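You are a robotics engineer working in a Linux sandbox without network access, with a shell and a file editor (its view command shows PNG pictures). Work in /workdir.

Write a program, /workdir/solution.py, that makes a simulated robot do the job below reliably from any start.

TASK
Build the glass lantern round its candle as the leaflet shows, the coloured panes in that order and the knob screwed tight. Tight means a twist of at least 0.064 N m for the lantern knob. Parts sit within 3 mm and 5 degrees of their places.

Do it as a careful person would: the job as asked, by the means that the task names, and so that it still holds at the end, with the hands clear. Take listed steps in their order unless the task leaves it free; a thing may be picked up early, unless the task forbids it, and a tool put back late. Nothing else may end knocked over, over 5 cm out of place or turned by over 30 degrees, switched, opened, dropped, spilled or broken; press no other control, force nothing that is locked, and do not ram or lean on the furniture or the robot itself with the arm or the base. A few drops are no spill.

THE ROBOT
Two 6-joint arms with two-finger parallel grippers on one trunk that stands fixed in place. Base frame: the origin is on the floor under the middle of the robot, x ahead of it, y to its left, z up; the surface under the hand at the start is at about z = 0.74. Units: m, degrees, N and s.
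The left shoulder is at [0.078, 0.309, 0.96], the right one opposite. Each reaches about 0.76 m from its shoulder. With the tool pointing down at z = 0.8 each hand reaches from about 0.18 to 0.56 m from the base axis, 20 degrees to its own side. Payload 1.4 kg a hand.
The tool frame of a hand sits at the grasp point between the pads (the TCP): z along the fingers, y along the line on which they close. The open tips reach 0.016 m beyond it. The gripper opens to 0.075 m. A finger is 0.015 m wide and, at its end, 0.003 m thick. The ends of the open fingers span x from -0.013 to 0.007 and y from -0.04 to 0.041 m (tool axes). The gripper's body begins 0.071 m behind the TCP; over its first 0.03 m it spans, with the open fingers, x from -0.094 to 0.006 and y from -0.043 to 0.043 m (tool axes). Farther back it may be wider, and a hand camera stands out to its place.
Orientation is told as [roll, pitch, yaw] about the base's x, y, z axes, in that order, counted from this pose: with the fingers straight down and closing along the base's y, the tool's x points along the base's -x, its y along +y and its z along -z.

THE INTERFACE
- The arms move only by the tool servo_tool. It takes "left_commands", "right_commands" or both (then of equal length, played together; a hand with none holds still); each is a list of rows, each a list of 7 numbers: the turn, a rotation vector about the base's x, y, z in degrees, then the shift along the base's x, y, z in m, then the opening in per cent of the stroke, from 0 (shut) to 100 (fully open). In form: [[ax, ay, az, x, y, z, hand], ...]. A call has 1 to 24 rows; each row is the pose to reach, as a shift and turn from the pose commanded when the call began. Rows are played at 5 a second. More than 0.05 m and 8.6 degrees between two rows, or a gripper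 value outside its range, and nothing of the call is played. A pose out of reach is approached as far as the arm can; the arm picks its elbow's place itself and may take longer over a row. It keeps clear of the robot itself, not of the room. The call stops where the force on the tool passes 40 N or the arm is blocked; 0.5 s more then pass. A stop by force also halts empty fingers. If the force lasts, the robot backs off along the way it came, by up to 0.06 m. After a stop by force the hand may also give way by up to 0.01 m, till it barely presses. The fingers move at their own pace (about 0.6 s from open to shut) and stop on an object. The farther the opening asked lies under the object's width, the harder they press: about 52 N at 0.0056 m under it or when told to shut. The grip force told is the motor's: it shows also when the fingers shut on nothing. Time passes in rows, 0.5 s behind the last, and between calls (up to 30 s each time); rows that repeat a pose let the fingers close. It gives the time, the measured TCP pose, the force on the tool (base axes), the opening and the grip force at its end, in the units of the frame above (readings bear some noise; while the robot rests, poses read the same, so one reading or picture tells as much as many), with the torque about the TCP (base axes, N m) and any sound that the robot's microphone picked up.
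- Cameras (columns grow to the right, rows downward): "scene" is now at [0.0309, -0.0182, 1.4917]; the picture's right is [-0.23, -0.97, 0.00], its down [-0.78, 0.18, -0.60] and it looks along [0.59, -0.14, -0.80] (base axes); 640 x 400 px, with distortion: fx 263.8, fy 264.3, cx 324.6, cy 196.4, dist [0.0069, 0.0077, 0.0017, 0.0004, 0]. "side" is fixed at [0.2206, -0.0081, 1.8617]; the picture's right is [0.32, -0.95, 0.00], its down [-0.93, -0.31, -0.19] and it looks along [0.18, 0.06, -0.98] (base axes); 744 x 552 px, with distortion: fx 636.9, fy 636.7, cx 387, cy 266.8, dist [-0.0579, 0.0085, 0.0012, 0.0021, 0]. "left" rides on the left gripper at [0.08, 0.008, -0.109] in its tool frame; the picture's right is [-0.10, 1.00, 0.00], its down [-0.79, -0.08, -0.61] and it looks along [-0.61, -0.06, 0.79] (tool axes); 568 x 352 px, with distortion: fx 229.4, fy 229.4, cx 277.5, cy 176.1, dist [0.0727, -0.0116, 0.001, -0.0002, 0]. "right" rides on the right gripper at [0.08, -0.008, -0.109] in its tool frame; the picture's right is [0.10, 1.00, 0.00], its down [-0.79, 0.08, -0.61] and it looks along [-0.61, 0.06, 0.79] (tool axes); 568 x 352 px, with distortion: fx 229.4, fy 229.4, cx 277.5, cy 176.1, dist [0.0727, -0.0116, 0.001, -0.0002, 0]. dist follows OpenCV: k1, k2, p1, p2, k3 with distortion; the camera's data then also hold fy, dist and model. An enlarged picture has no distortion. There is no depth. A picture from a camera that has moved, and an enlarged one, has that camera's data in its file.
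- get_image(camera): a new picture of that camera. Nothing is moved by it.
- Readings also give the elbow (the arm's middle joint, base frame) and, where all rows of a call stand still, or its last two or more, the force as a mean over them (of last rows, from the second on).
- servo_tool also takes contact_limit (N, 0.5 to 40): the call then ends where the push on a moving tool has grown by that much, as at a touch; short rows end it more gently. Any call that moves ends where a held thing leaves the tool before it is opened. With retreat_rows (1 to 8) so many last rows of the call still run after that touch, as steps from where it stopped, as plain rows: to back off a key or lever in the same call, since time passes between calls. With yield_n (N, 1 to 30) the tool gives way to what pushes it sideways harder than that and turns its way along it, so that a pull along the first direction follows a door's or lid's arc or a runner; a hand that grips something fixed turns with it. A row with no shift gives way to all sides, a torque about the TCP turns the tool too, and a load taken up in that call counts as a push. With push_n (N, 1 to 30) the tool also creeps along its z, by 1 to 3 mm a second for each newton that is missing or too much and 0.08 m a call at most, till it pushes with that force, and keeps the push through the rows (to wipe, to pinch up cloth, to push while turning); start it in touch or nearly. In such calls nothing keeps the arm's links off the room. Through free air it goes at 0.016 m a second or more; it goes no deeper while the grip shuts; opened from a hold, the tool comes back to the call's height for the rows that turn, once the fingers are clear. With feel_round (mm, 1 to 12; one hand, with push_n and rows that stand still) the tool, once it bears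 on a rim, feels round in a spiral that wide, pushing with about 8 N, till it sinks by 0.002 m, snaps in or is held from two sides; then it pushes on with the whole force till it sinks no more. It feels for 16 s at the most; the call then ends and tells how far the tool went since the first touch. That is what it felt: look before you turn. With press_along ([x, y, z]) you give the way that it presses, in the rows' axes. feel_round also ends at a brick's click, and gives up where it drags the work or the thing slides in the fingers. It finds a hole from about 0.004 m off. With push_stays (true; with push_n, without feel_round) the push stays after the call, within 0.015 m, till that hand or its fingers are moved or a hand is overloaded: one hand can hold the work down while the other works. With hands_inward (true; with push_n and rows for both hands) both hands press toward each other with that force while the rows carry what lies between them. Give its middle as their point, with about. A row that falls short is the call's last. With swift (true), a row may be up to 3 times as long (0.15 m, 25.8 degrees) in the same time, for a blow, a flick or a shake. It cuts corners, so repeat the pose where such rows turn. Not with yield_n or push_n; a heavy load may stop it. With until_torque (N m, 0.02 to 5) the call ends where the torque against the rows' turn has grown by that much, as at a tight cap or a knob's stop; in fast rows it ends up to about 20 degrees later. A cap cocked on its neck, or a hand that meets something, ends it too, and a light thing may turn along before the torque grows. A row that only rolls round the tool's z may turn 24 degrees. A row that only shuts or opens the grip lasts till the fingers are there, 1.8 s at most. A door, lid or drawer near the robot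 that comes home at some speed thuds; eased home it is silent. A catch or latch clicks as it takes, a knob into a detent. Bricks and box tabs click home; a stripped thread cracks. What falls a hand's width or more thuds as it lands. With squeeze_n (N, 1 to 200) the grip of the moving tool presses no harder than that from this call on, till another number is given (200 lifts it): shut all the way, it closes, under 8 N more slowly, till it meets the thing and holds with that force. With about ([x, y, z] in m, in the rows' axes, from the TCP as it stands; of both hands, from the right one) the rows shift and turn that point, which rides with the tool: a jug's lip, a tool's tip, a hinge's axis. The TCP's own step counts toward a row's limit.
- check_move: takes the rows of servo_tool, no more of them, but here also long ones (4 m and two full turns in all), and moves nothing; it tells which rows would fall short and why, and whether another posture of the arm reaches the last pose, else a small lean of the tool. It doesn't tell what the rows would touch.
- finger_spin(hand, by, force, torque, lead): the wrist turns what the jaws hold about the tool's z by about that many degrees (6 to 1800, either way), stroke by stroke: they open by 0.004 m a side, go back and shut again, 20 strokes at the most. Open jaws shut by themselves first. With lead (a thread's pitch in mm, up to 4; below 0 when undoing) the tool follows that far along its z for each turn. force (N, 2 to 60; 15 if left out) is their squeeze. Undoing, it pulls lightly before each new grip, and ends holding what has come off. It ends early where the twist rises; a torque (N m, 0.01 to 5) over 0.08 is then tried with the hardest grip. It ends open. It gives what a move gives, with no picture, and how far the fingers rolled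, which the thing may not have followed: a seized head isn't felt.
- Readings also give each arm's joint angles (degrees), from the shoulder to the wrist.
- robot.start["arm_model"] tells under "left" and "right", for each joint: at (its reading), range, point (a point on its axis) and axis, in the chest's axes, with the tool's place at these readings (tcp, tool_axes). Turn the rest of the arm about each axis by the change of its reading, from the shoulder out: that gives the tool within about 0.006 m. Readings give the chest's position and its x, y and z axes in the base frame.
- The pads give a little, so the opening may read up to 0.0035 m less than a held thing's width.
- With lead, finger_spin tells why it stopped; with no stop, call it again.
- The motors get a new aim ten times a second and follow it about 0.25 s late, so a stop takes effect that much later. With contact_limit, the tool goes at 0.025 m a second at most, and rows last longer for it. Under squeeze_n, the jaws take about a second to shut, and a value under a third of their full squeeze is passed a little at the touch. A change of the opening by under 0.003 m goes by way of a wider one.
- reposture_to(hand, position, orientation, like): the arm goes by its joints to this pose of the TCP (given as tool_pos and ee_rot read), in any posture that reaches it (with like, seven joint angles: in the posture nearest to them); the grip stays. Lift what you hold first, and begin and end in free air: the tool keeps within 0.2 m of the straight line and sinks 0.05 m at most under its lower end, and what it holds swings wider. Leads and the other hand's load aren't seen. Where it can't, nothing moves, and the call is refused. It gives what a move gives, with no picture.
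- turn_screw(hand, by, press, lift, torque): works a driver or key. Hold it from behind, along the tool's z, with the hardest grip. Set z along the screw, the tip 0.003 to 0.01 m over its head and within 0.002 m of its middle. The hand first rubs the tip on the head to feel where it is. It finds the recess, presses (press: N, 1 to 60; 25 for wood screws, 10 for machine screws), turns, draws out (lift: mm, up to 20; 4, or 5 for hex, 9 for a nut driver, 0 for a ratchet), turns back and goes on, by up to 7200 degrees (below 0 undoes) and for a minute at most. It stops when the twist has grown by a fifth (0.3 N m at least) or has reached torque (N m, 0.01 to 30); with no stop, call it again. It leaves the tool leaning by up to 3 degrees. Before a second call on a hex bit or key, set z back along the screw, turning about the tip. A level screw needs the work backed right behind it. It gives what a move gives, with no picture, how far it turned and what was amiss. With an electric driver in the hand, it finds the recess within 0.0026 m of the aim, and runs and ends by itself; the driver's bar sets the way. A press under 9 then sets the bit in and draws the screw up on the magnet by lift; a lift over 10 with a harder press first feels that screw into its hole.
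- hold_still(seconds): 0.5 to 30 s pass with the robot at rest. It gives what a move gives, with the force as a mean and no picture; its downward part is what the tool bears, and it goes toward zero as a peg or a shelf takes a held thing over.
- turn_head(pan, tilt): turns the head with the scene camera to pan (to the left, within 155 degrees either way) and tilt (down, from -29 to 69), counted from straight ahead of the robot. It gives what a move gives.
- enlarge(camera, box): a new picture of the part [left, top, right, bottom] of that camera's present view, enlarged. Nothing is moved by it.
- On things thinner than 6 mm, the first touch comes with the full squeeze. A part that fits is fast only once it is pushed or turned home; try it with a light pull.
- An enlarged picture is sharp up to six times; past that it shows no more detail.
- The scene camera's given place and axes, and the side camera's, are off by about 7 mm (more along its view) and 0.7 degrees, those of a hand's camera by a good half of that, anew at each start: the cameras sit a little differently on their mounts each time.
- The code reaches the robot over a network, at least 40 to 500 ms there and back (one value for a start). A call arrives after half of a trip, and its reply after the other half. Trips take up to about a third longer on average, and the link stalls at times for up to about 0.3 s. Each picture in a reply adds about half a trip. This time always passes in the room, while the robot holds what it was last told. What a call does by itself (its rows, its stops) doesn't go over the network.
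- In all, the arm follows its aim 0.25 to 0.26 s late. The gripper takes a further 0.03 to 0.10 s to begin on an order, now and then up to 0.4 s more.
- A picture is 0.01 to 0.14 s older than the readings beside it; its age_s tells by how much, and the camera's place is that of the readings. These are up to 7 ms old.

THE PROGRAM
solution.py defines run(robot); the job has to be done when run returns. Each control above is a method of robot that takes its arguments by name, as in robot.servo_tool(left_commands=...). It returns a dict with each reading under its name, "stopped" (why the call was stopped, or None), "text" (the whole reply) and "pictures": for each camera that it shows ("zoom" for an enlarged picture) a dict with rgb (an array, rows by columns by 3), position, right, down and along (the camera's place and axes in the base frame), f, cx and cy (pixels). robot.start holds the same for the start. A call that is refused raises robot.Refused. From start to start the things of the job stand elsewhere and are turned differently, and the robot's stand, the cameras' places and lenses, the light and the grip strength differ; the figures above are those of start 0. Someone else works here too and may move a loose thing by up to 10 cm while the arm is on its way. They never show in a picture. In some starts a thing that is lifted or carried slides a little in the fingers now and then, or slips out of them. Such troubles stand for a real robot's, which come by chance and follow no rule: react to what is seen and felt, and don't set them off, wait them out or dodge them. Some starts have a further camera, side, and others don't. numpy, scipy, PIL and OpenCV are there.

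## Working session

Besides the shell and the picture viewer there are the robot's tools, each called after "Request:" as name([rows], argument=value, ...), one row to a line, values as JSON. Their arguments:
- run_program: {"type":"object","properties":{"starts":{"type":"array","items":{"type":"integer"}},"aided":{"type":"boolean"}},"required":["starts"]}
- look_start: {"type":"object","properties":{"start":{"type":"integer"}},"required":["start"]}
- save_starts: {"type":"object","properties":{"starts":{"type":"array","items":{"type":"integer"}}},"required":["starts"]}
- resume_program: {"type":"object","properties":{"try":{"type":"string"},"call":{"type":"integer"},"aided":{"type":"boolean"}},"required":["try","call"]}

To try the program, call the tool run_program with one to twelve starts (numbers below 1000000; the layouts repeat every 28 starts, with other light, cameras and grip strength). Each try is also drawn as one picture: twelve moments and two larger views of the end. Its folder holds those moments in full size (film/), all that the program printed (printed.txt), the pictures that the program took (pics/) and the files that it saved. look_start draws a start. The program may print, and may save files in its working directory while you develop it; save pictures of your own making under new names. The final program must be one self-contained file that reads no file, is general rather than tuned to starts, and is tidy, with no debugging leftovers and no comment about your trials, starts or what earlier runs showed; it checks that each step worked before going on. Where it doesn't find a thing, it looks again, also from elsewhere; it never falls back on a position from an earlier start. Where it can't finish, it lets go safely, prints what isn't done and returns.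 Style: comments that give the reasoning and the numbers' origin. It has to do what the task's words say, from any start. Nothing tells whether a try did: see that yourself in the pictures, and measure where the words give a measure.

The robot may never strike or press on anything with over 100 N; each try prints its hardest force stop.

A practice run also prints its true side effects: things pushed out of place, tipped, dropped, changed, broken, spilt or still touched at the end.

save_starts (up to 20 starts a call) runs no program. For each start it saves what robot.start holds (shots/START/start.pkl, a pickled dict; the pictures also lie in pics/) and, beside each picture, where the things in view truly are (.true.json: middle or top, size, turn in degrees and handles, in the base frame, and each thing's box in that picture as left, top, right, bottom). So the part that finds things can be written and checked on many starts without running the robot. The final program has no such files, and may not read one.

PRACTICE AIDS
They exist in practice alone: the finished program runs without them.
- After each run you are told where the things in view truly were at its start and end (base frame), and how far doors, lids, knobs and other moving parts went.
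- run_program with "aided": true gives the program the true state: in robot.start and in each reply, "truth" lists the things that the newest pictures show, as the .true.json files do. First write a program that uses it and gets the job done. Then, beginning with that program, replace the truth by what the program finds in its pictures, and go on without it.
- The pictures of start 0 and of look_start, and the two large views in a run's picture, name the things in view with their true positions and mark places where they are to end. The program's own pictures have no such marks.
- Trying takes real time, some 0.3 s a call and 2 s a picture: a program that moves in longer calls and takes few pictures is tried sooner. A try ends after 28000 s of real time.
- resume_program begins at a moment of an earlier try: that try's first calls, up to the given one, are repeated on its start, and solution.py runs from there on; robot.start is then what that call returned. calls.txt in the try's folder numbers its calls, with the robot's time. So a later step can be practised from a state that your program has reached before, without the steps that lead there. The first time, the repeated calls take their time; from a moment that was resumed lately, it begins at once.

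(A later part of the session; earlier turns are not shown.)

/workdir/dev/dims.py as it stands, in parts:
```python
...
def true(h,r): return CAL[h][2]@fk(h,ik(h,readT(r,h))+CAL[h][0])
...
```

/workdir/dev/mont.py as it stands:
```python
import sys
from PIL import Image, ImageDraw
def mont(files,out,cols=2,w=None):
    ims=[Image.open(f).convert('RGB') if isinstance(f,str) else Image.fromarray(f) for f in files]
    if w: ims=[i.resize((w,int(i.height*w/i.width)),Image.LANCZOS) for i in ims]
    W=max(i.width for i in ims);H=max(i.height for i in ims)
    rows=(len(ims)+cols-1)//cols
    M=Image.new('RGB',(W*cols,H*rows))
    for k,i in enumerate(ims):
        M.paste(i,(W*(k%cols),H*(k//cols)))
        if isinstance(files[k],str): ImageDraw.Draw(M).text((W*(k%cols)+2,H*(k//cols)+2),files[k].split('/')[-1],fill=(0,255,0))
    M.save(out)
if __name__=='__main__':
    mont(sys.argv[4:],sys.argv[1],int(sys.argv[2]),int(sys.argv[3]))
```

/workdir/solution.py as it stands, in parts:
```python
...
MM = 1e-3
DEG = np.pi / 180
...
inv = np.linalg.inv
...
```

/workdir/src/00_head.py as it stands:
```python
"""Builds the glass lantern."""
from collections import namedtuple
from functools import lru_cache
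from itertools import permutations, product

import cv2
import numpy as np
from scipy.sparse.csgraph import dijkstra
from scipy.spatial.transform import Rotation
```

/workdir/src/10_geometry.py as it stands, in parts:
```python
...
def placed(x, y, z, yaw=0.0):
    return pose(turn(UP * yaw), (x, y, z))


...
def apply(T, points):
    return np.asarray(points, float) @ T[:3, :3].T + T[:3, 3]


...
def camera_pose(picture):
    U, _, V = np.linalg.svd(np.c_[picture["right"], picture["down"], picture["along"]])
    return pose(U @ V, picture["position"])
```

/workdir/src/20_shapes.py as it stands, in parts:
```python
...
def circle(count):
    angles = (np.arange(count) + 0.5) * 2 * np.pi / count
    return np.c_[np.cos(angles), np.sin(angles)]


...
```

```bash
cd /workdir && cat src/50_arm.py src/60_scene.py
```

```text
# ---------------------------------------------------------------- an arm

class Trouble(Exception):
    """A step did not go as meant."""


# Properties of this kind of arm, from comparing commands, readings and pictures.
FRICTION = np.array([0.2, 0.85, 0.5, 0.35, 0.35, 0.38]) * DEG    # a moving motor trails so far
PLAY = 0.165 * DEG                                  # the first joint's gear play, each way
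SAG = np.array([0, 0.75, 1.2, 1.8, 3.5, 0]) * DEG   # per metre of the hand's lever
WANDER = np.array([0.07, 0.04, 0.04, 0.06, 0.06, 0.06]) * DEG    # what all that leaves unexplained


def eased(length):
    """Shares of a way of so many full rows, starting softly and dying away:
    soft joints ring after a sudden stop and then stick anywhere."""
    for count in range(3, 999):
        rows = np.arange(count)
        steps = np.minimum(1, np.minimum(0.4 * 2.0 ** rows, 0.03 * 2.4 ** rows[::-1]))
        if steps.sum() >= length:
            return np.cumsum(steps) / steps.sum()


def resampled(path, marks, wanted):
    return np.stack([np.interp(wanted, marks, column) for column in np.transpose(path)], -1)


class Arm:
    """Postures and poses here are the true ones as far as they are known;
    only motors and aim are in the robot's own terms."""

    def __init__(self, robot, belief, hand):
        self.robot, self.hand = robot, hand
        self.motors = read_joints(robot.start, hand)
        self.aim = forward(hand, self.motors)    # the pose last commanded
        self.wish = self.motors                  # the same before friction is allowed for
        self.trim = np.zeros(6)                  # learnt at one spot, while aiming there
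        self.slack = 0.0
        self.opening = self.width = STROKE
        self.load = None
        self.root = Frame(belief, None, pose(p=shoulder(hand)), spread((0.4, 0.8, 0.1), (11, 6, 6)))
        self.zero = Unknown(belief, np.zeros(6), np.array([0.6, 0.6, 0.6, 3, 3, 3]) * DEG)
        self.sag = Unknown(belief, SAG, 0.7 * SAG)
        self.wander = Unknown(belief, np.zeros(6), WANDER)
        self.mount = inv(self.aim) @ camera_pose(robot.start["pictures"][hand])
        self.camera = Frame(belief, self, self.mount, spread(0.35, 3))

    def error(self, q):
        frames = link_frames(self.hand, q)
        centre = frames[5] @ [0, 0, -0.07, 1]    # about where the hand's weight acts
        levers = [-np.cross(F[..., :3, k], centre[..., :3] - F[..., :3, 3])[..., 2]
                  for F, k in zip(frames, JOINT_AXES)]
        return self.zero.value + self.wander.value + self.sag.value * np.stack(levers, -1), levers

    @property
    def joints(self):
        return self.motors + self.error(self.motors + self.zero.value)[0] + self.slack * np.eye(6)[0]

    @property
    def stand(self):
        return self.root.value @ pose(p=-shoulder(self.hand))

    @property
    def pose(self):
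        return self.frames(self.joints)[-1]

    def frames(self, q):
        return [self.stand @ F for F in link_frames(self.hand, q)]

    def posture(self, T):
        return inverse(self.hand, inv(self.stand) @ T)

    def room(self, q):
        return joint_room(q - self.zero.value)

    def screws(self):
        """How the tool moves in the room with each joint."""
        return np.array([adjoint(F)[:, k] for F, k in zip(self.frames(self.joints), JOINT_AXES)]).T

    def sensitivity(self):
        J, screws = self.root.sensitivity(), self.screws()
        J[:, self.zero.slot] = J[:, self.wander.slot] = screws
        J[:, self.sag.slot] = screws * self.error(self.joints)[1]
        return J

    def note(self, motors):
        """Takes in a new reading. The first link stays behind until its play is used up."""
        moved = motors - self.motors
        self.slack = np.clip(self.slack - moved[0], -PLAY, PLAY)
        self.motors = motors
        keep = np.exp(-norm(moved) / (25 * DEG) - min(abs(moved[0]) / DEG, 0.5))
        self.wander.reset(self.wander.value * keep, WANDER, keep)

    def play(self, poses, **options):
        for first in range(0, len(poses), 24):
            some = poses[first:first + 24]
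            rows = [np.r_[turn_vector(T[:3, :3] @ self.aim[:3, :3].T) / DEG,
                          T[:3, 3] - self.aim[:3, 3], 100 * self.opening / STROKE].tolist()
                    for T in some]
            self.reply = self.robot.servo_tool(**{self.hand + "_commands": rows}, **options)
            self.aim, self.width = some[-1], self.reply[self.hand + "_width"]
            self.note(read_joints(self.reply, self.hand))
            if self.reply["stopped"]:
                self.aim, self.wish = forward(self.hand, self.motors), self.motors
                raise Trouble(f"the {self.hand} arm stopped: {self.reply['stopped']}")

    def follow(self, path, pace=30 * MM):
        """Moves through the postures; pace is the most that the tool goes in one row."""
        path = np.array(path)
        if (self.room(path) < -2 * DEG).any():
            raise Trouble(f"out of the {self.hand} arm's reach")
        path = np.r_[[self.wish], path - self.error(path)[0] + self.trim]
        path = resampled(path, np.arange(len(path)), np.arange(16 * len(path) - 15) / 16)
        T = forward(self.hand, path)
        # A row of 30 mm is paired with one of 7 degrees, which is inside the robot's limits.
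        turns = norm(np.diff(T[:, :3, :3], axis=0), axis=(1, 2)) / np.sqrt(2) * 30 * MM / (7 * DEG)
        marks = np.r_[0, np.cumsum(np.maximum(norm(np.diff(T[:, :3, 3], axis=0), axis=1), turns))]
        shares = eased(marks[-1] / pace)
        rows = resampled(path, marks, shares * marks[-1])
        # A joint that is to move is led by what friction holds it back. One that isn't
        # gets no lead, so that friction keeps it exactly where it is.
        rates = np.diff(np.r_[[self.wish], rows], axis=0) / np.diff(np.r_[0, shares])[:, None]
        lead = np.clip(rates / (0.04 * DEG), -1, 1) * (FRICTION + PLAY * np.eye(6)[0])
        self.wish = rows[-1]
        self.play(forward(self.hand, rows + lead))

    def line(self, start, end):
        """Postures that take the tool straight from one pose to another."""
        twist = to_twist(inv(start) @ end)
        count = int(max(norm(twist[3:]) / (6 * MM), norm(twist[:3]) / (3 * DEG))) + 2
        return self.posture(np.array([start @ from_twist(twist * s) for s in np.linspace(0, 1, count)]))

    def grip(self, opening, **options):
        self.opening = min(opening, STROKE)
        self.play([self.aim], **options)


# ---------------------------------------------------------------- the scene

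class Thing(Frame):
    def __init__(self, belief, name, shape):
        super().__init__(belief, None, np.eye(4), np.zeros(6))
        self.name, self.shape = name, shape
        self.known = False

    @property
    def hull(self):
        return apply(self.pose, self.shape.hull)

    def unsettle(self, degrees, mm):
        """Allows that it has turned and slid on its level so much."""
        self.loosen(np.diag(spread((0, 0, degrees), (mm, mm, 0)) ** 2))


def shortest_way(start, goal, scale, clearance, margin, random):
    """A few straight legs from start to goal, or None. scale turns the coordinates into
    metres. The way keeps margin clear, except where it leaves and nears its two ends."""
    ends = np.array([start, goal])
    at_ends = clearance(ends) - 2 * MM

    def spare(points):
        away = norm((points[:, None] - ends) * scale, axis=2)
        return clearance(points) - np.minimum(margin, (at_ends + 0.08 * away).min(1))

    def free(a, b):
        return spare(np.linspace(a, b, int(norm((b - a) * scale) / (10 * MM)) + 2)).min() >= 0

    if free(start, goal):
        return ends
    count = 500
    nodes = start + random.uniform(-0.1, 1.1, (count, 1)).clip(0, 1) * (goal - start)
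    nodes += random.normal(size=nodes.shape) * random.uniform(0.005, 0.12, (count, 1)) / scale
    nodes = np.r_[ends, nodes[spare(nodes) > 3 * MM][:120]]
    lengths = norm((nodes[:, None] - nodes) * scale, axis=2) + 0.03    # a corner costs 3 cm
    checked = set()
    for _ in range(700):
        before = dijkstra(lengths, indices=1, return_predecessors=True)[1]
        if before[0] < 0:
            break
        way = [0]
        while way[-1] != 1:
            way.append(before[way[-1]])
        for leg in zip(way, way[1:]):
            if leg not in checked and not free(*nodes[list(leg)]):
                lengths[leg] = lengths[leg[::-1]] = np.inf
                break
            checked.add(leg)
        else:
            return nodes[way]
    return None


class Scene:
    """The robot and the things round it: seeing them, and moving clear of them."""

    SEEN = 0.5    # a fit of the right thing has 0.6 to 0.95 of its samples on edges
    JOINT_SCALE = np.array([0.5, 0.4, 0.35, 0.25, 0.2, 0.12])    # metres moved per radian

    def __init__(self, robot):
        self.robot, self.belief, self.things = robot, Belief(), []
        self.random = np.random.default_rng(0)
        self.lenses = robot.start["pictures"]
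        self.arms = {hand: Arm(robot, self.belief, hand) for hand in SIDE}
        self.cameras = {hand: arm.camera for hand, arm in self.arms.items()}
        self.cameras["scene"] = Frame(self.belief, None, camera_pose(self.lenses["scene"]),
                                      spread(0.7, (7, 7, 10)))
        self.deck = block_shape(320, 900, 160)    # the shelf that the arms stand on

    def add(self, name, shape):
        self.things.append(Thing(self.belief, name, shape))
        return self.things[-1]

    def other(self, arm):
        return self.arms["left" if arm.hand == "right" else "right"]

    # ------------------------------------------------------------ seeing

    def blinds(self, but=None, without=None):
        """A function that tells which points in the room are hidden from an eye."""
        solids = [(thing.shape, inv(thing.pose), 0.7 * MM) for thing in self.things
                  if thing.known and thing is not but and thing.shape.colour not in PANES_FROM_ABOVE]
        arms = [arm for arm in self.arms.values() if arm is not without]
        solids += [(finger_shape(arm.width), inv(arm.pose), 1.5 * MM) for arm in arms]
        balls = np.concatenate([link_balls(arm.frames(arm.joints)) for arm in arms])

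        def hidden(eye, points):
            rays, centres = points - eye, balls[:, :3] - eye
            nearest = (rays @ centres.T / (rays ** 2).sum(1)[:, None]).clip(0, 1)
            through = norm(nearest[..., None] * rays[:, None] - centres, axis=2) < balls[:, 3]
            result = (through & (norm(centres, axis=1) > 30 * MM)).any(1)    # not its own housing
            for shape, into, grow in solids:
                result |= shape.hides(apply(into, eye), apply(into, points), grow)
            return result

        return hidden

    def picture(self, camera, focus, border=5 * MM):
        """An enlarged picture of the points in focus; None if they are out of view."""
        lens, points = self.lenses[camera], apply(inv(self.cameras[camera].pose), focus)
        points = points[points[:, 2] > 0.5 * norm(points, axis=1)]
        if not len(points):
            return None
        size = np.array(lens["rgb"].shape[1::-1])
        flat = points[:, :2] / points[:, 2:]
        bulge = 1 + lens.get("dist", [0])[0] * (flat ** 2).sum(1, keepdims=True)
        pixels = flat * bulge * lens["f"] + [lens["cx"], lens["cy"]]
        scale = lens["f"] / points[:, 2].mean()
        low, high = np.clip([pixels.min(0) - border * scale, pixels.max(0) + border * scale], 0, size)
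        if (high - low).min() < 4:
            return None
        # At most six times, and at most 4 pixels a millimetre: beyond, edges look rounded.
        half = size / 2 * np.clip(max(*(high - low + 4) / size, scale * MM / 4), 1 / 6, 1)
        middle = np.clip((low + high) / 2, half, size - half)
        box = np.rint(np.r_[middle - half, middle + half]).astype(int).tolist()
        picture = self.robot.enlarge(camera=camera, box=box)["pictures"]["zoom"]
        if camera in self.arms:    # the arm creeps a little after its reply; this is newer
            arm = self.arms[camera]
            arm.note(inverse(camera, camera_pose(picture) @ inv(arm.mount)))
        return View(picture)

    def try_fit(self, camera, view, thing):
        frame, hidden = self.cameras[camera], self.blinds(thing)
        T = frame.pose
        return fit(thing.shape, view, inv(T) @ thing.pose, thing.doubt(frame),
                   lambda points: hidden(T[:3, 3], apply(T, points)), self.random)

    def look(self, camera, things, focus=None):
        """Measures the things in one picture. Returns for each True, False
        (it isn't where it should be) or None (that place doesn't show)."""
        frame = self.cameras[camera]
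        doubt = np.sqrt(np.trace(things[0].doubt(frame)[3:, 3:]))
        focus = np.concatenate([thing.hull for thing in things]) if focus is None else focus
        view = self.picture(camera, focus, 5 * MM + 1.5 * doubt)
        verdicts = []
        for thing in things:
            result = view and self.try_fit(camera, view, thing)
            verdicts.append(result and bool(result.quality > self.SEEN))
            if verdicts[-1]:
                thing.observe(frame, result.pose, result.information)
        return verdicts

    def overview(self):
        """A picture of the whole blue table from the head, and the table's outline."""
        whole = self.picture("scene", at_height(rectangle(800, 1300, 550), TABLE / MM))
        blue = cv2.morphologyEx(whole.mask("table").astype(np.uint8), cv2.MORPH_OPEN, np.ones((3, 3)))
        contours = cv2.findContours(blue, cv2.RETR_EXTERNAL, cv2.CHAIN_APPROX_SIMPLE)[0]
        if not contours:
            raise Trouble("no table in sight")
        pixels = cv2.convexHull(max(contours, key=cv2.contourArea))[:, 0]
        head = self.cameras["scene"].pose
        rays = np.c_[(pixels - whole.centre) / whole.f, np.ones(len(pixels))] @ head[:3, :3].T
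        outline = head[:3, 3] + rays * (TABLE - head[2, 3]) / rays[:, 2:]
        self.table = cv2.boxPoints(cv2.minAreaRect(outline[:, :2].astype(np.float32)))
        return self.picture("scene", np.c_[self.table, np.full(4, TABLE)], 20 * MM)

    def on_table(self, points):
        """How far inside the table's rim the points are."""
        sides = np.roll(self.table, -1, 0) - self.table
        inward = sides[:, ::-1] * [-1, 1] / norm(sides, axis=1)[:, None]
        return ((points[..., None, :2] - self.table) * inward).sum(-1).min(-1)

    def find(self, thing, view, camera="scene", rests=(np.eye(4),)):
        """Searches the whole table in the view for a thing whose place is unknown."""
        thing.known, thing.parent = False, None
        T = self.cameras[camera].pose
        wanted = view.mask(thing.shape.colour).astype(np.uint8)
        for known in self.things:
            if known.known:
                outline = view.pixels(apply(inv(T), known.hull)).astype(np.int32)
                cv2.fillConvexPoly(wanted, cv2.convexHull(outline), 0)
        for rest in rests:
            for candidate in sweep(thing.shape, view, T, rest, wanted, self.on_table):
                thing.reset(candidate, spread(0.05, 0.1))
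                thing.unsettle(3 if thing.shape.symmetry else 0, max(3, thing.shape.radius / 14 / MM))
                if self.look(camera, [thing])[0]:
                    thing.known = True
                    return True
        return False

    # ------------------------------------------------------------ moving

    def clearance(self, arm, postures, opening, ignore=(), load=None):
        """For each posture, the least gap between the arm, or the points of a load
        (in the tool's frame), and anything else."""
        frames = arm.frames(postures)
        body = link_balls(frames) + [0, 0, 0, 5 * MM]
        balls = [body, carried(frames[-1], finger_balls(opening))]
        if load is not None:
            balls.append(carried(frames[-1], np.c_[load, np.zeros(len(load))]))
        balls = np.concatenate(balls, 1)
        gaps = balls[..., 2] - TABLE
        solids = [(self.deck, placed(0, 0, TABLE))] + [
            (thing.shape, thing.pose) for thing in self.things
            if thing.known and thing not in ignore and thing is not arm.load]
        for shape, T in solids:
            points = apply(inv(T), balls[..., :3])
            near = norm(points - shape.middle, axis=-1) < shape.radius + balls[..., 3] + 0.06
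            gaps[near] = np.minimum(gaps[near], shape.distance(points[near]))
        other = self.other(arm)
        frames = other.frames(other.joints)
        theirs = np.r_[link_balls(frames), carried(frames[-1], finger_balls(other.width)[::3])]
        apart = norm(balls[:, ::2, None, :3] - theirs[:, :3], axis=-1) - theirs[:, 3]
        # 25 mm more between the arms, or the robot's own guard would stop the move.
        gaps[:, ::2] = np.minimum(gaps[:, ::2], apart.min(-1) - 25 * MM)
        return np.where(arm.room(postures) > 0, (gaps - balls[..., 3]).min(1), -1)

    def travel(self, arm, posture):
        load = arm.load and apply(arm.load.value, arm.load.shape.hull)
        opening = max(arm.width, arm.opening)
        for margin in (20 * MM, 12 * MM, 6 * MM):
            way = shortest_way(arm.joints, posture, self.JOINT_SCALE,
                               lambda q: self.clearance(arm, q, opening, load=load), margin, self.random)
            if way is not None:
                arm.trim = np.zeros(6)
                return arm.follow(way[1:])
        raise Trouble(f"no clear way for the {arm.hand} arm")

    def park(self, arm):
        """Folds the arm out to its own side, where it hides nothing from the head."""
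        posture = np.array([60 * SIDE[arm.hand], -15, 10, -25, 0, 0]) * DEG
        if norm(arm.joints - posture) > 10 * DEG:
            self.travel(arm, posture)

    def viewpoints(self, arm, focus, margin):
        """Clear postures in which the hand's camera has the point before it, past
        the fingertips, and where the camera then is."""
        postures = self.random.uniform([-45, -30, -45, -110, -50, -70], [45, 60, 60, -10, 50, 70],
                                       (20000, 6)) * DEG
        postures[:, 0] += np.arctan2(*(focus - shoulder(arm.hand))[1::-1])
        cameras = arm.frames(postures)[-1] @ arm.camera.value
        x, y, z = np.einsum("nij,ni->jn", cameras[:, :3, :3], focus - cameras[:, :3, 3])
        fitting = np.flatnonzero((np.abs(z - 0.27) < 0.1) & (np.abs(x) < 0.4 * z)
                                 & (np.abs(y + 0.42 * z) < 0.12 * z))[:200]
        fitting = fitting[self.clearance(arm, postures[fitting], STROKE) > margin]
        return postures[fitting], cameras[fitting, :3, 3]

    def calibrate(self, arm, thing):
        """Looks at one thing from postures as unlike as can be, which tells the joints' errors apart."""
        used = []
        for margin in (60 * MM, 35 * MM, 35 * MM):
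            postures, _ = self.viewpoints(arm, thing.hull.mean(0), margin)
            if len(postures):
                unlike = norm(postures[:, None] - used, axis=2).min(1) if used else -norm(postures[:, 4:], axis=1)
                used.append(postures[unlike.argmax()])
                self.travel(arm, used[-1])
                self.look(arm.hand, [thing])
```

View /workdir/start0/pics/000_scene.png

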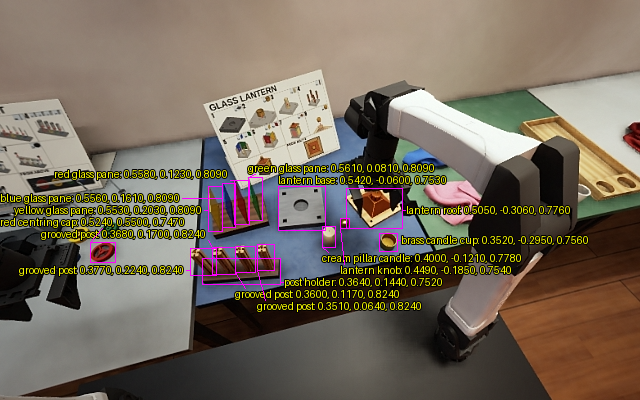

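```bash
cd /workdir && cat dev/load.py dev/t_find.py dev/reach3.py; ls runs view dev exp; cat solution.py | head -80
```

```text
import glob as _g, sys, pickle, json, time
sys.path.insert(0,'/workdir/dev')
for _f in sorted(_g.glob('/workdir/src/*.py')): exec(compile(open(_f).read(),_f,'exec'))
from mont import mont
import glob
np.set_printoptions(precision=2,suppress=True,linewidth=200)
def draw(view,fits,k=1):
    im=cv2.resize(view.rgb,None,fx=k,fy=k,interpolation=cv2.INTER_CUBIC)
    for f in fits:
        if f is None: continue
        for p,g in zip(f.pixels,f.good): cv2.circle(im,tuple(np.rint(((p+.5)*k-.5)*16).astype(int)),12,(0,255,0) if g else (255,0,255),-1,cv2.LINE_AA,4)
    return im
exec(open('/workdir/dev/load.py').read())
class Fake:
    def __init__(s,L):
        s.Z=[e['pictures']['zoom'] for e in L if e['kind']=='zoom'];e=[e for e in L if e['kind']=='img'][0]
        s.start=dict(pickle.load(open('shots/0/start.pkl','rb')));s.start['pictures']['scene']=e['pictures']['scene']
    def enlarge(s,camera,box):
        p=s.start['pictures']['scene'];k=640/(box[2]-box[0]);best=p
        for z in s.Z:
            c=(np.reshape(box,(2,2))-[p['cx'],p['cy']])*z['f']/p['f']+[z['cx'],z['cy']]
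            m=(c[1]-c[0])*.2
            if (c[0]+m>0).all() and (c[1]-m<[640,397]).all(): best=z
        f=p['f']*k;cx,cy=(p['cx']-box[0])*k,(p['cy']-box[1])*k;a=f/best['f']
        return {'pictures':{'zoom':{**p,'f':f,'cx':cx,'cy':cy,'rgb':cv2.warpAffine(best['rgb'],np.array([[a,0,cx-a*best['cx']],[0,a,cy-a*best['cy']]]),(640,400),flags=cv2.INTER_CUBIC)}}}
ims=[]
for f in sorted(glob.glob('runs/011*/log.pkl')):
    L=pickle.load(open(f,'rb'));S=Scene(Fake(L));t=time.time();v=S.overview();out=[];Q=[]
    tf=S.try_fit
    def logged(*a): r=tf(*a);Q.append(r and round(float(r.quality),2));return r
    S.try_fit=logged
    for n,sh in (('leaflet',leaflet_shape()),('roof',roof_shape()),('base',base_shape()),('pane holder',block_shape(170,120,28)),('post holder',block_shape(210,52,24)),('candle',candle_shape()),('cup',cup_shape()),('knob',knob_shape())):
        th=S.add(n,sh);Q.clear();ok=S.find(th,v);out.append((n[:6],*Q))
    print(f,'%.1f'%(time.time()-t),out);im=v.rgb.copy()
    for th in S.things:
        for p in v.pixels(apply(inv(S.cameras['scene'].pose),th.hull)): cv2.circle(im,tuple(p.round().astype(int)),1,(0,255,0) if th.known else (255,0,255),-1)
    ims.append(im)
mont(ims,'view/a.png',3,560)
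exec(open('dev/reach.py').read().split("if __name__")[0]);exec(open('src/20_shapes.py').read())
bs=base_shape();pts=bs.hull[bs.hull[:,2]<.001]+[0,0,.008]
def plane(p):
    c,s=np.cos(p[...,2:]),np.sin(p[...,2:]);return np.stack([p[...,:1]+c*pts[:,0]-s*pts[:,1],p[...,1:2]+s*pts[:,0]+c*pts[:,1],c*pts[:,0]*0+.748],-1)
rng=np.random.default_rng(0)
for s in range(28):
    th=layout(s);g=lambda n:[t for t in th if n in t['name']]
    B=g('lantern base')[0];p0=np.array([*B['centre'][:2],B['yaw']*DEG])
    m=lambda L,d=0:placed(*np.mean([t['centre'][:2] for t in L],0),.74,(L[0]['yaw']+d)*DEG)
    obs=[(block_shape(210,52,24),m(g('grooved'))),(block_shape(170,120,28),m(g('glass pane'),90)),(block_shape(140,140,12),tp(g('lantern roof')[0])),(knob_shape(),tp(g('lantern knob')[0])),(cup_shape(),tp(g('brass candle')[0])),(candle_shape(),tp(g('cream')[0]))]
    edge=min(T[0,3] for _,T in obs)-.04
    xy=p0[:2]+np.mgrid[-.2:.1:.01,-.12:.15:.01].reshape(2,-1).T;r=xy-[.06,.3];dL=norm(r,axis=1);az=np.arctan2(r[:,1],r[:,0])
    dy=(az-p0[2])%(np.pi/2)-np.pi/4;P=np.c_[xy,p0[2]+dy]
    path=p0+(P-p0)[:,None]*np.linspace(0,1,10)[:,None];X=plane(path)
    Dd=[sh.distance(apply(inv(T),X)).min(-1) for sh,T in obs];ok=[(d>=np.minimum(.012,d[:,:1]-.001)).all(1) for d in Dd];on=X[:,-1,:,0].min(1)>edge
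    out=[]
    for n in (6,4,3):
        k=np.all(ok[:n],0)&on
        if not k.any(): out.append('none');continue
        i=np.where(k,dL,9).argmin();out.append('dL %.2f move %.2f turn %3d'%(dL[i],norm(xy[i]-p0[:2]),dy[i]/DEG))
    print(s,'dL %.2f'%norm(p0[:2]-[.06,.3]),'gap',[int(d[0,0]/MM) for d in Dd],out)
dev:
cal0.py
dims.py
fing.py
id1.py
id2.pkl
id2.py
id3.py
id4.py
kin0.py
lib.py
load.py
mont.py
reach.py
reach2.py
reach3.py
summ.py
t_find.py

exp:
base.py
cal0.py
e1.py
e2.py
e3.py
e4.py
e5.py
e6.py
e7.py
vis.py

runs:
003_start0
005_start0
006_start0
006_start17
006_start4
007_start0
007_start17
008_start17
009_start17
010_start0
011_start28
011_start29
011_start30
011_start31
011_start32
011_start33
011_start34
011_start36
011_start37
011_start38
011_start39
011_start41
012_start17
012_start30

view:
a.png
b.png
"""Builds the glass lantern."""
import cv2
import numpy as np
from scipy.spatial.transform import Rotation


# ---------------------------------------------------------------- geometry

MM = 1e-3
DEG = np.pi / 180
UP = np.array([0.0, 0.0, 1.0])
norm = np.linalg.norm
inv = np.linalg.inv


def turn(vector):
    return cv2.Rodrigues(np.asarray(vector, float))[0]


def turn_vector(matrix):
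    return Rotation.from_matrix(matrix).as_rotvec()


def pose(R=np.eye(3), p=(0, 0, 0)):
    T = np.eye(4)
    T[:3, :3], T[:3, 3] = R, p
    return T


def placed(x, y, z, yaw=0.0):
    return pose(turn(UP * yaw), (x, y, z))


def shifted(T, by):
    return pose(p=by) @ T


def heading(T):
    return np.arctan2(T[1, 0], T[0, 0])


def apply(T, points):
    return np.asarray(points, float) @ T[:3, :3].T + T[:3, 3]


def from_twist(d):
    return pose(turn(d[:3]), d[3:])


def to_twist(T):
    return np.r_[turn_vector(T[:3, :3]), T[:3, 3]]


def spread(degrees, mm):
    """Standard deviations of a pose: three turns, then three shifts."""
    return np.r_[np.ones(3) * degrees * DEG, np.ones(3) * mm * MM]


# ---------------------------------------------------------------- arm kinematics
# Lengths and ranges are those of robot.start["arm_model"], restated for the
# posture with the upper arm upright, the forearm level and the tool down.

SIDE = {"left": 1, "right": -1}
JOINT_AXES = (2, 1, 1, 1, 0, 2)
JOINT_OFFSETS = np.array([[0, 0, 0], [0.02, 0, 0], [0, 0, 0.264], [0.245, 0, 0.06],
                          [0, 0, -0.074], [0, 0, 0]])
TOOL_DOWN = np.diag([-1.0, 1.0, -1.0])
WRIST_TO_TCP = pose(TOOL_DOWN, (-0.044, 0, -0.1663))
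JOINT_MIN = np.array([-148, -88, -88, -178, -88, -118]) * DEG
JOINT_MAX = np.array([148, 118, 85, -2, 88, 118]) * DEG


def shoulder(hand):
    return np.array([0.06, 0.3 * SIDE[hand], 0.96])


def link_frames(hand, q):
    """Frames of the six links and of the tool, for one posture or many."""
    q = np.asarray(q)
    T, frames = pose(p=shoulder(hand)), []
```

```bash
cd /workdir && cat dev/reach.py | head -30; python3 - <<'E'
import json,glob
for s in range(28):
    seen=False
    for f in sorted(glob.glob(f'shots/{s}/pics/*.true.json')+glob.glob(f'shots/{s}/*.true.json')):
        d=json.load(open(f)); d=d['things'] if isinstance(d,dict) else d
        for t in d:
            if 'leaflet' in t['name'] and not seen:
                print(s,{k:v for k,v in t.items() if k not in('box',)}); seen=True
E
```

```text
exec(open('src/00_head.py').read());exec(open('src/10_geometry.py').read())
import json,glob
def layout(s):
    th={}
    for f in glob.glob(f'shots/{s}/pics/*.true.json'):
        for t in json.load(open(f))['things']:
            if 'size' in t: th[(t['name'],tuple(t['centre']))]=t
    return list(th.values())
def tp(t): return placed(*t['centre'][:2],t['foot_top_z'][0],t['yaw']*DEG)
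def grasp(x,z,az,tilt): return placed(x*MM,0,z*MM,az*DEG)@pose(turn([0,-tilt*DEG,0])@TOOL_DOWN)
def room(h,Ts): return joint_room(inverse(h,np.array(Ts))).min()/DEG
def up(T,*z): return [shifted(T,UP*k*MM) for k in z]
def panes(B,h,tilts=range(0,51,5)):
    out=[]
    for k in range(4):
        P=B@placed(0,0,0,k*np.pi/2)@placed(0,.055,.026)
        out.append(max((min(room(h,up(P@grasp(0,110,az,t),0,140)),25)-t*.01,t) for az in (0,180) for t in tilts))
    return out
def posts(B,h):
    out=[]
    for k in range(4):
        P=B@placed(0,0,0,k*np.pi/2)@placed(.055,.055,.011)
        out.append(max((min(room(h,up(P@grasp(0,110,az,t),0,40)),25)-t*.01,t) for az in (0,90,180,270) for t in range(0,51,5)))
    return out
def rnd(B,h,z):
    return max((min(room(h,up(B@grasp(0,z,az,t),0,25)),15)-t*.01,t) for az in range(0,360,10) for t in range(0,71,5))
f=lambda L:' '.join('%3d/%2d'%(max(r,-9),t) for r,t in L)
if __name__=='__main__':
  for s in range(28):
    B=tp([t for t in layout(s) if t['name']=='lantern base'][0])
7 {'name': 'leaflet', 'centre': [0.739, -0.075, 0.873], 'size': [0.42, 0.193, 0.265], 'yaw': -89.0, 'tilt': 0, 'foot_top_z': [0.74, 1.005]}
17 {'name': 'leaflet', 'centre': [0.667, -0.016, 0.873], 'size': [0.42, 0.193, 0.265], 'yaw': -91.0, 'tilt': 0, 'foot_top_z': [0.74, 1.005]}
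```

```bash
cd /workdir && python3 - <<'E'
exec(open('dev/load.py').read())
ims=[]
for f in sorted(glob.glob('runs/01[12]*/log.pkl')):
    L=pickle.load(open(f,'rb'))
    lf=[t for e in L for t in e.get('truth',[]) or [] if 'leaflet' in t['name']]
    print(f,len(L),lf[:1])
for s in (7,17):
    st=pickle.load(open(f'shots/{s}/start.pkl','rb'))
    for f in glob.glob(f'shots/{s}/pics/*.true.json'):
        for t in json.load(open(f))['things']:
            if t['name']=='leaflet': T=placed(*t['centre'][:2],.74,(t['yaw']+90)*DEG)
    for c,p in st['pictures'].items():
        if c not in('scene','side'): continue
        im=cv2.resize(p['rgb'],None,fx=2,fy=2)
        pts=np.array([[x,y,z] for x in(-96.5,96.5) for y in(-210,210) for z in(0,265)])*MM
        X=apply(inv(camera_pose(p))@T,pts)
        px=cv2.projectPoints(X,np.zeros(3),np.zeros(3),np.array([[p['f'],0,p['cx']],[0,p.get('fy',p['f']),p['cy']],[0,0,1]]),np.array(p.get('dist',[0]*5),float))[0][:,0]
        for q in px: cv2.circle(im,tuple((q*2).astype(int)),4,(255,0,0),-1)
        ims.append(im)
mont(ims,'view/a.png',2,800)
E
```

```text
runs/011_start28/log.pkl 7 []
runs/011_start29/log.pkl 8 []
runs/011_start30/log.pkl 8 []
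runs/011_start31/log.pkl 8 []
runs/011_start32/log.pkl 9 []
runs/011_start33/log.pkl 7 []
runs/011_start34/log.pkl 8 []
runs/011_start36/log.pkl 7 []
runs/011_start37/log.pkl 7 []
runs/011_start38/log.pkl 8 []
runs/011_start39/log.pkl 7 []
runs/011_start41/log.pkl 8 []Traceback (most recent call last):
  File "<stdin>", line 5, in <module>
AttributeError: 'tuple' object has no attribute 'get'
```

View /workdir/view/a.png

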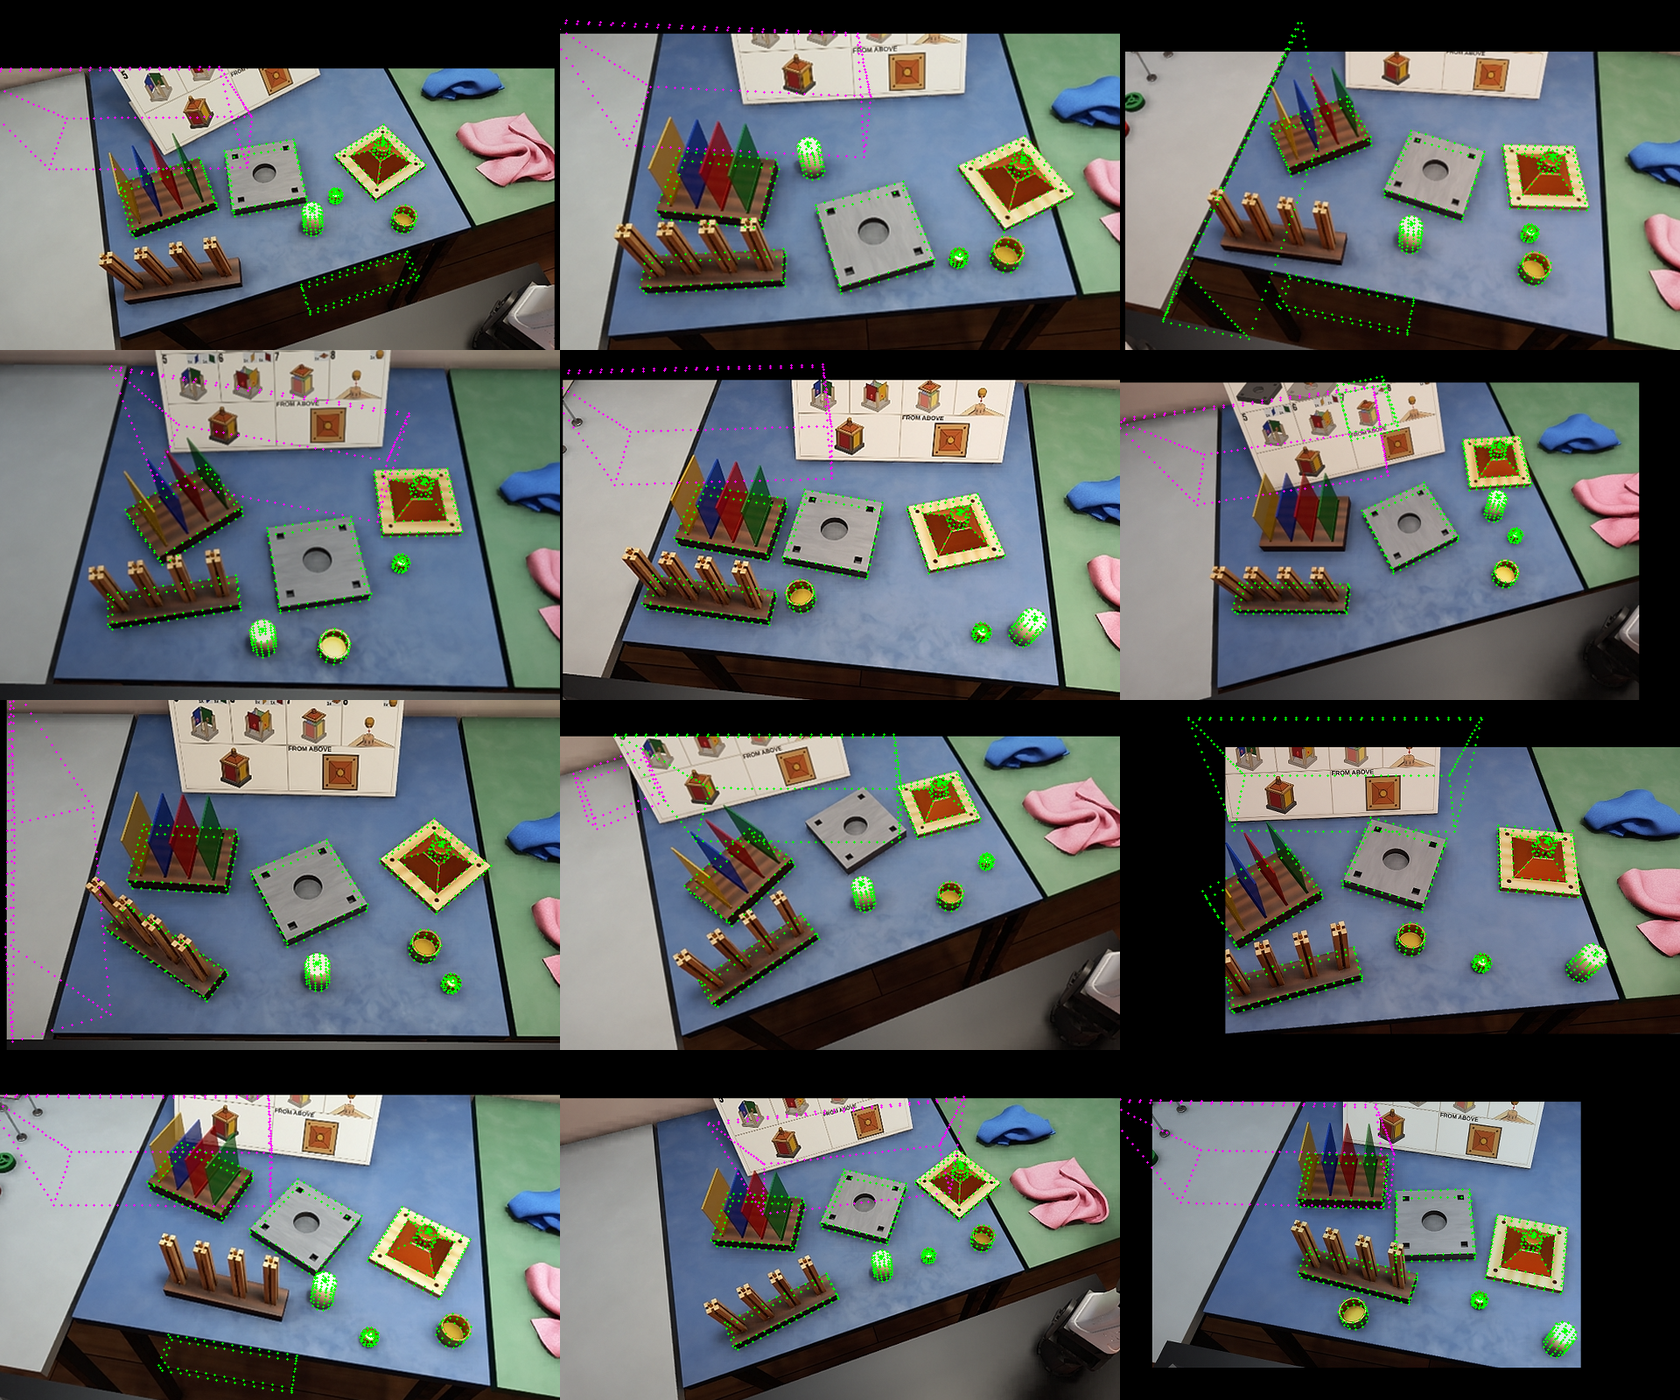

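```bash
cd /workdir && python3 - <<'E'
exec(open('dev/load.py').read())
ims=[]
for s in (7,17):
    st=pickle.load(open(f'shots/{s}/start.pkl','rb'))
    for f in glob.glob(f'shots/{s}/pics/*.true.json'):
        for t in json.load(open(f))['things']:
            if t['name']=='leaflet': T=placed(*t['centre'][:2],.74,(t['yaw']+90)*DEG)
    for c,p in st['pictures'].items():
        if c not in('scene',): continue
        im=cv2.resize(p['rgb'],None,fx=3,fy=3)
        pts=np.array([[x,y,z] for x in(-96.5,96.5) for y in(-210,210) for z in(0,265)])*MM
        X=apply(inv(camera_pose(p))@T,pts)
        px=cv2.projectPoints(X,np.zeros(3),np.zeros(3),np.array([[p['f'],0,p['cx']],[0,p.get('fy',p['f']),p['cy']],[0,0,1]]),np.array(p.get('dist',[0]*5),float))[0][:,0]
        for q in px: cv2.circle(im,tuple((q*3).astype(int)),4,(255,0,0),-1)
        a=(px.min(0)*3-60).clip(0).astype(int);b=(px.max(0)*3+60).astype(int)
        ims.append(im[a[1]:b[1],a[0]:b[0]].copy())
mont(ims,'view/a.png',2,560)
E
```

```text
(no output)
```

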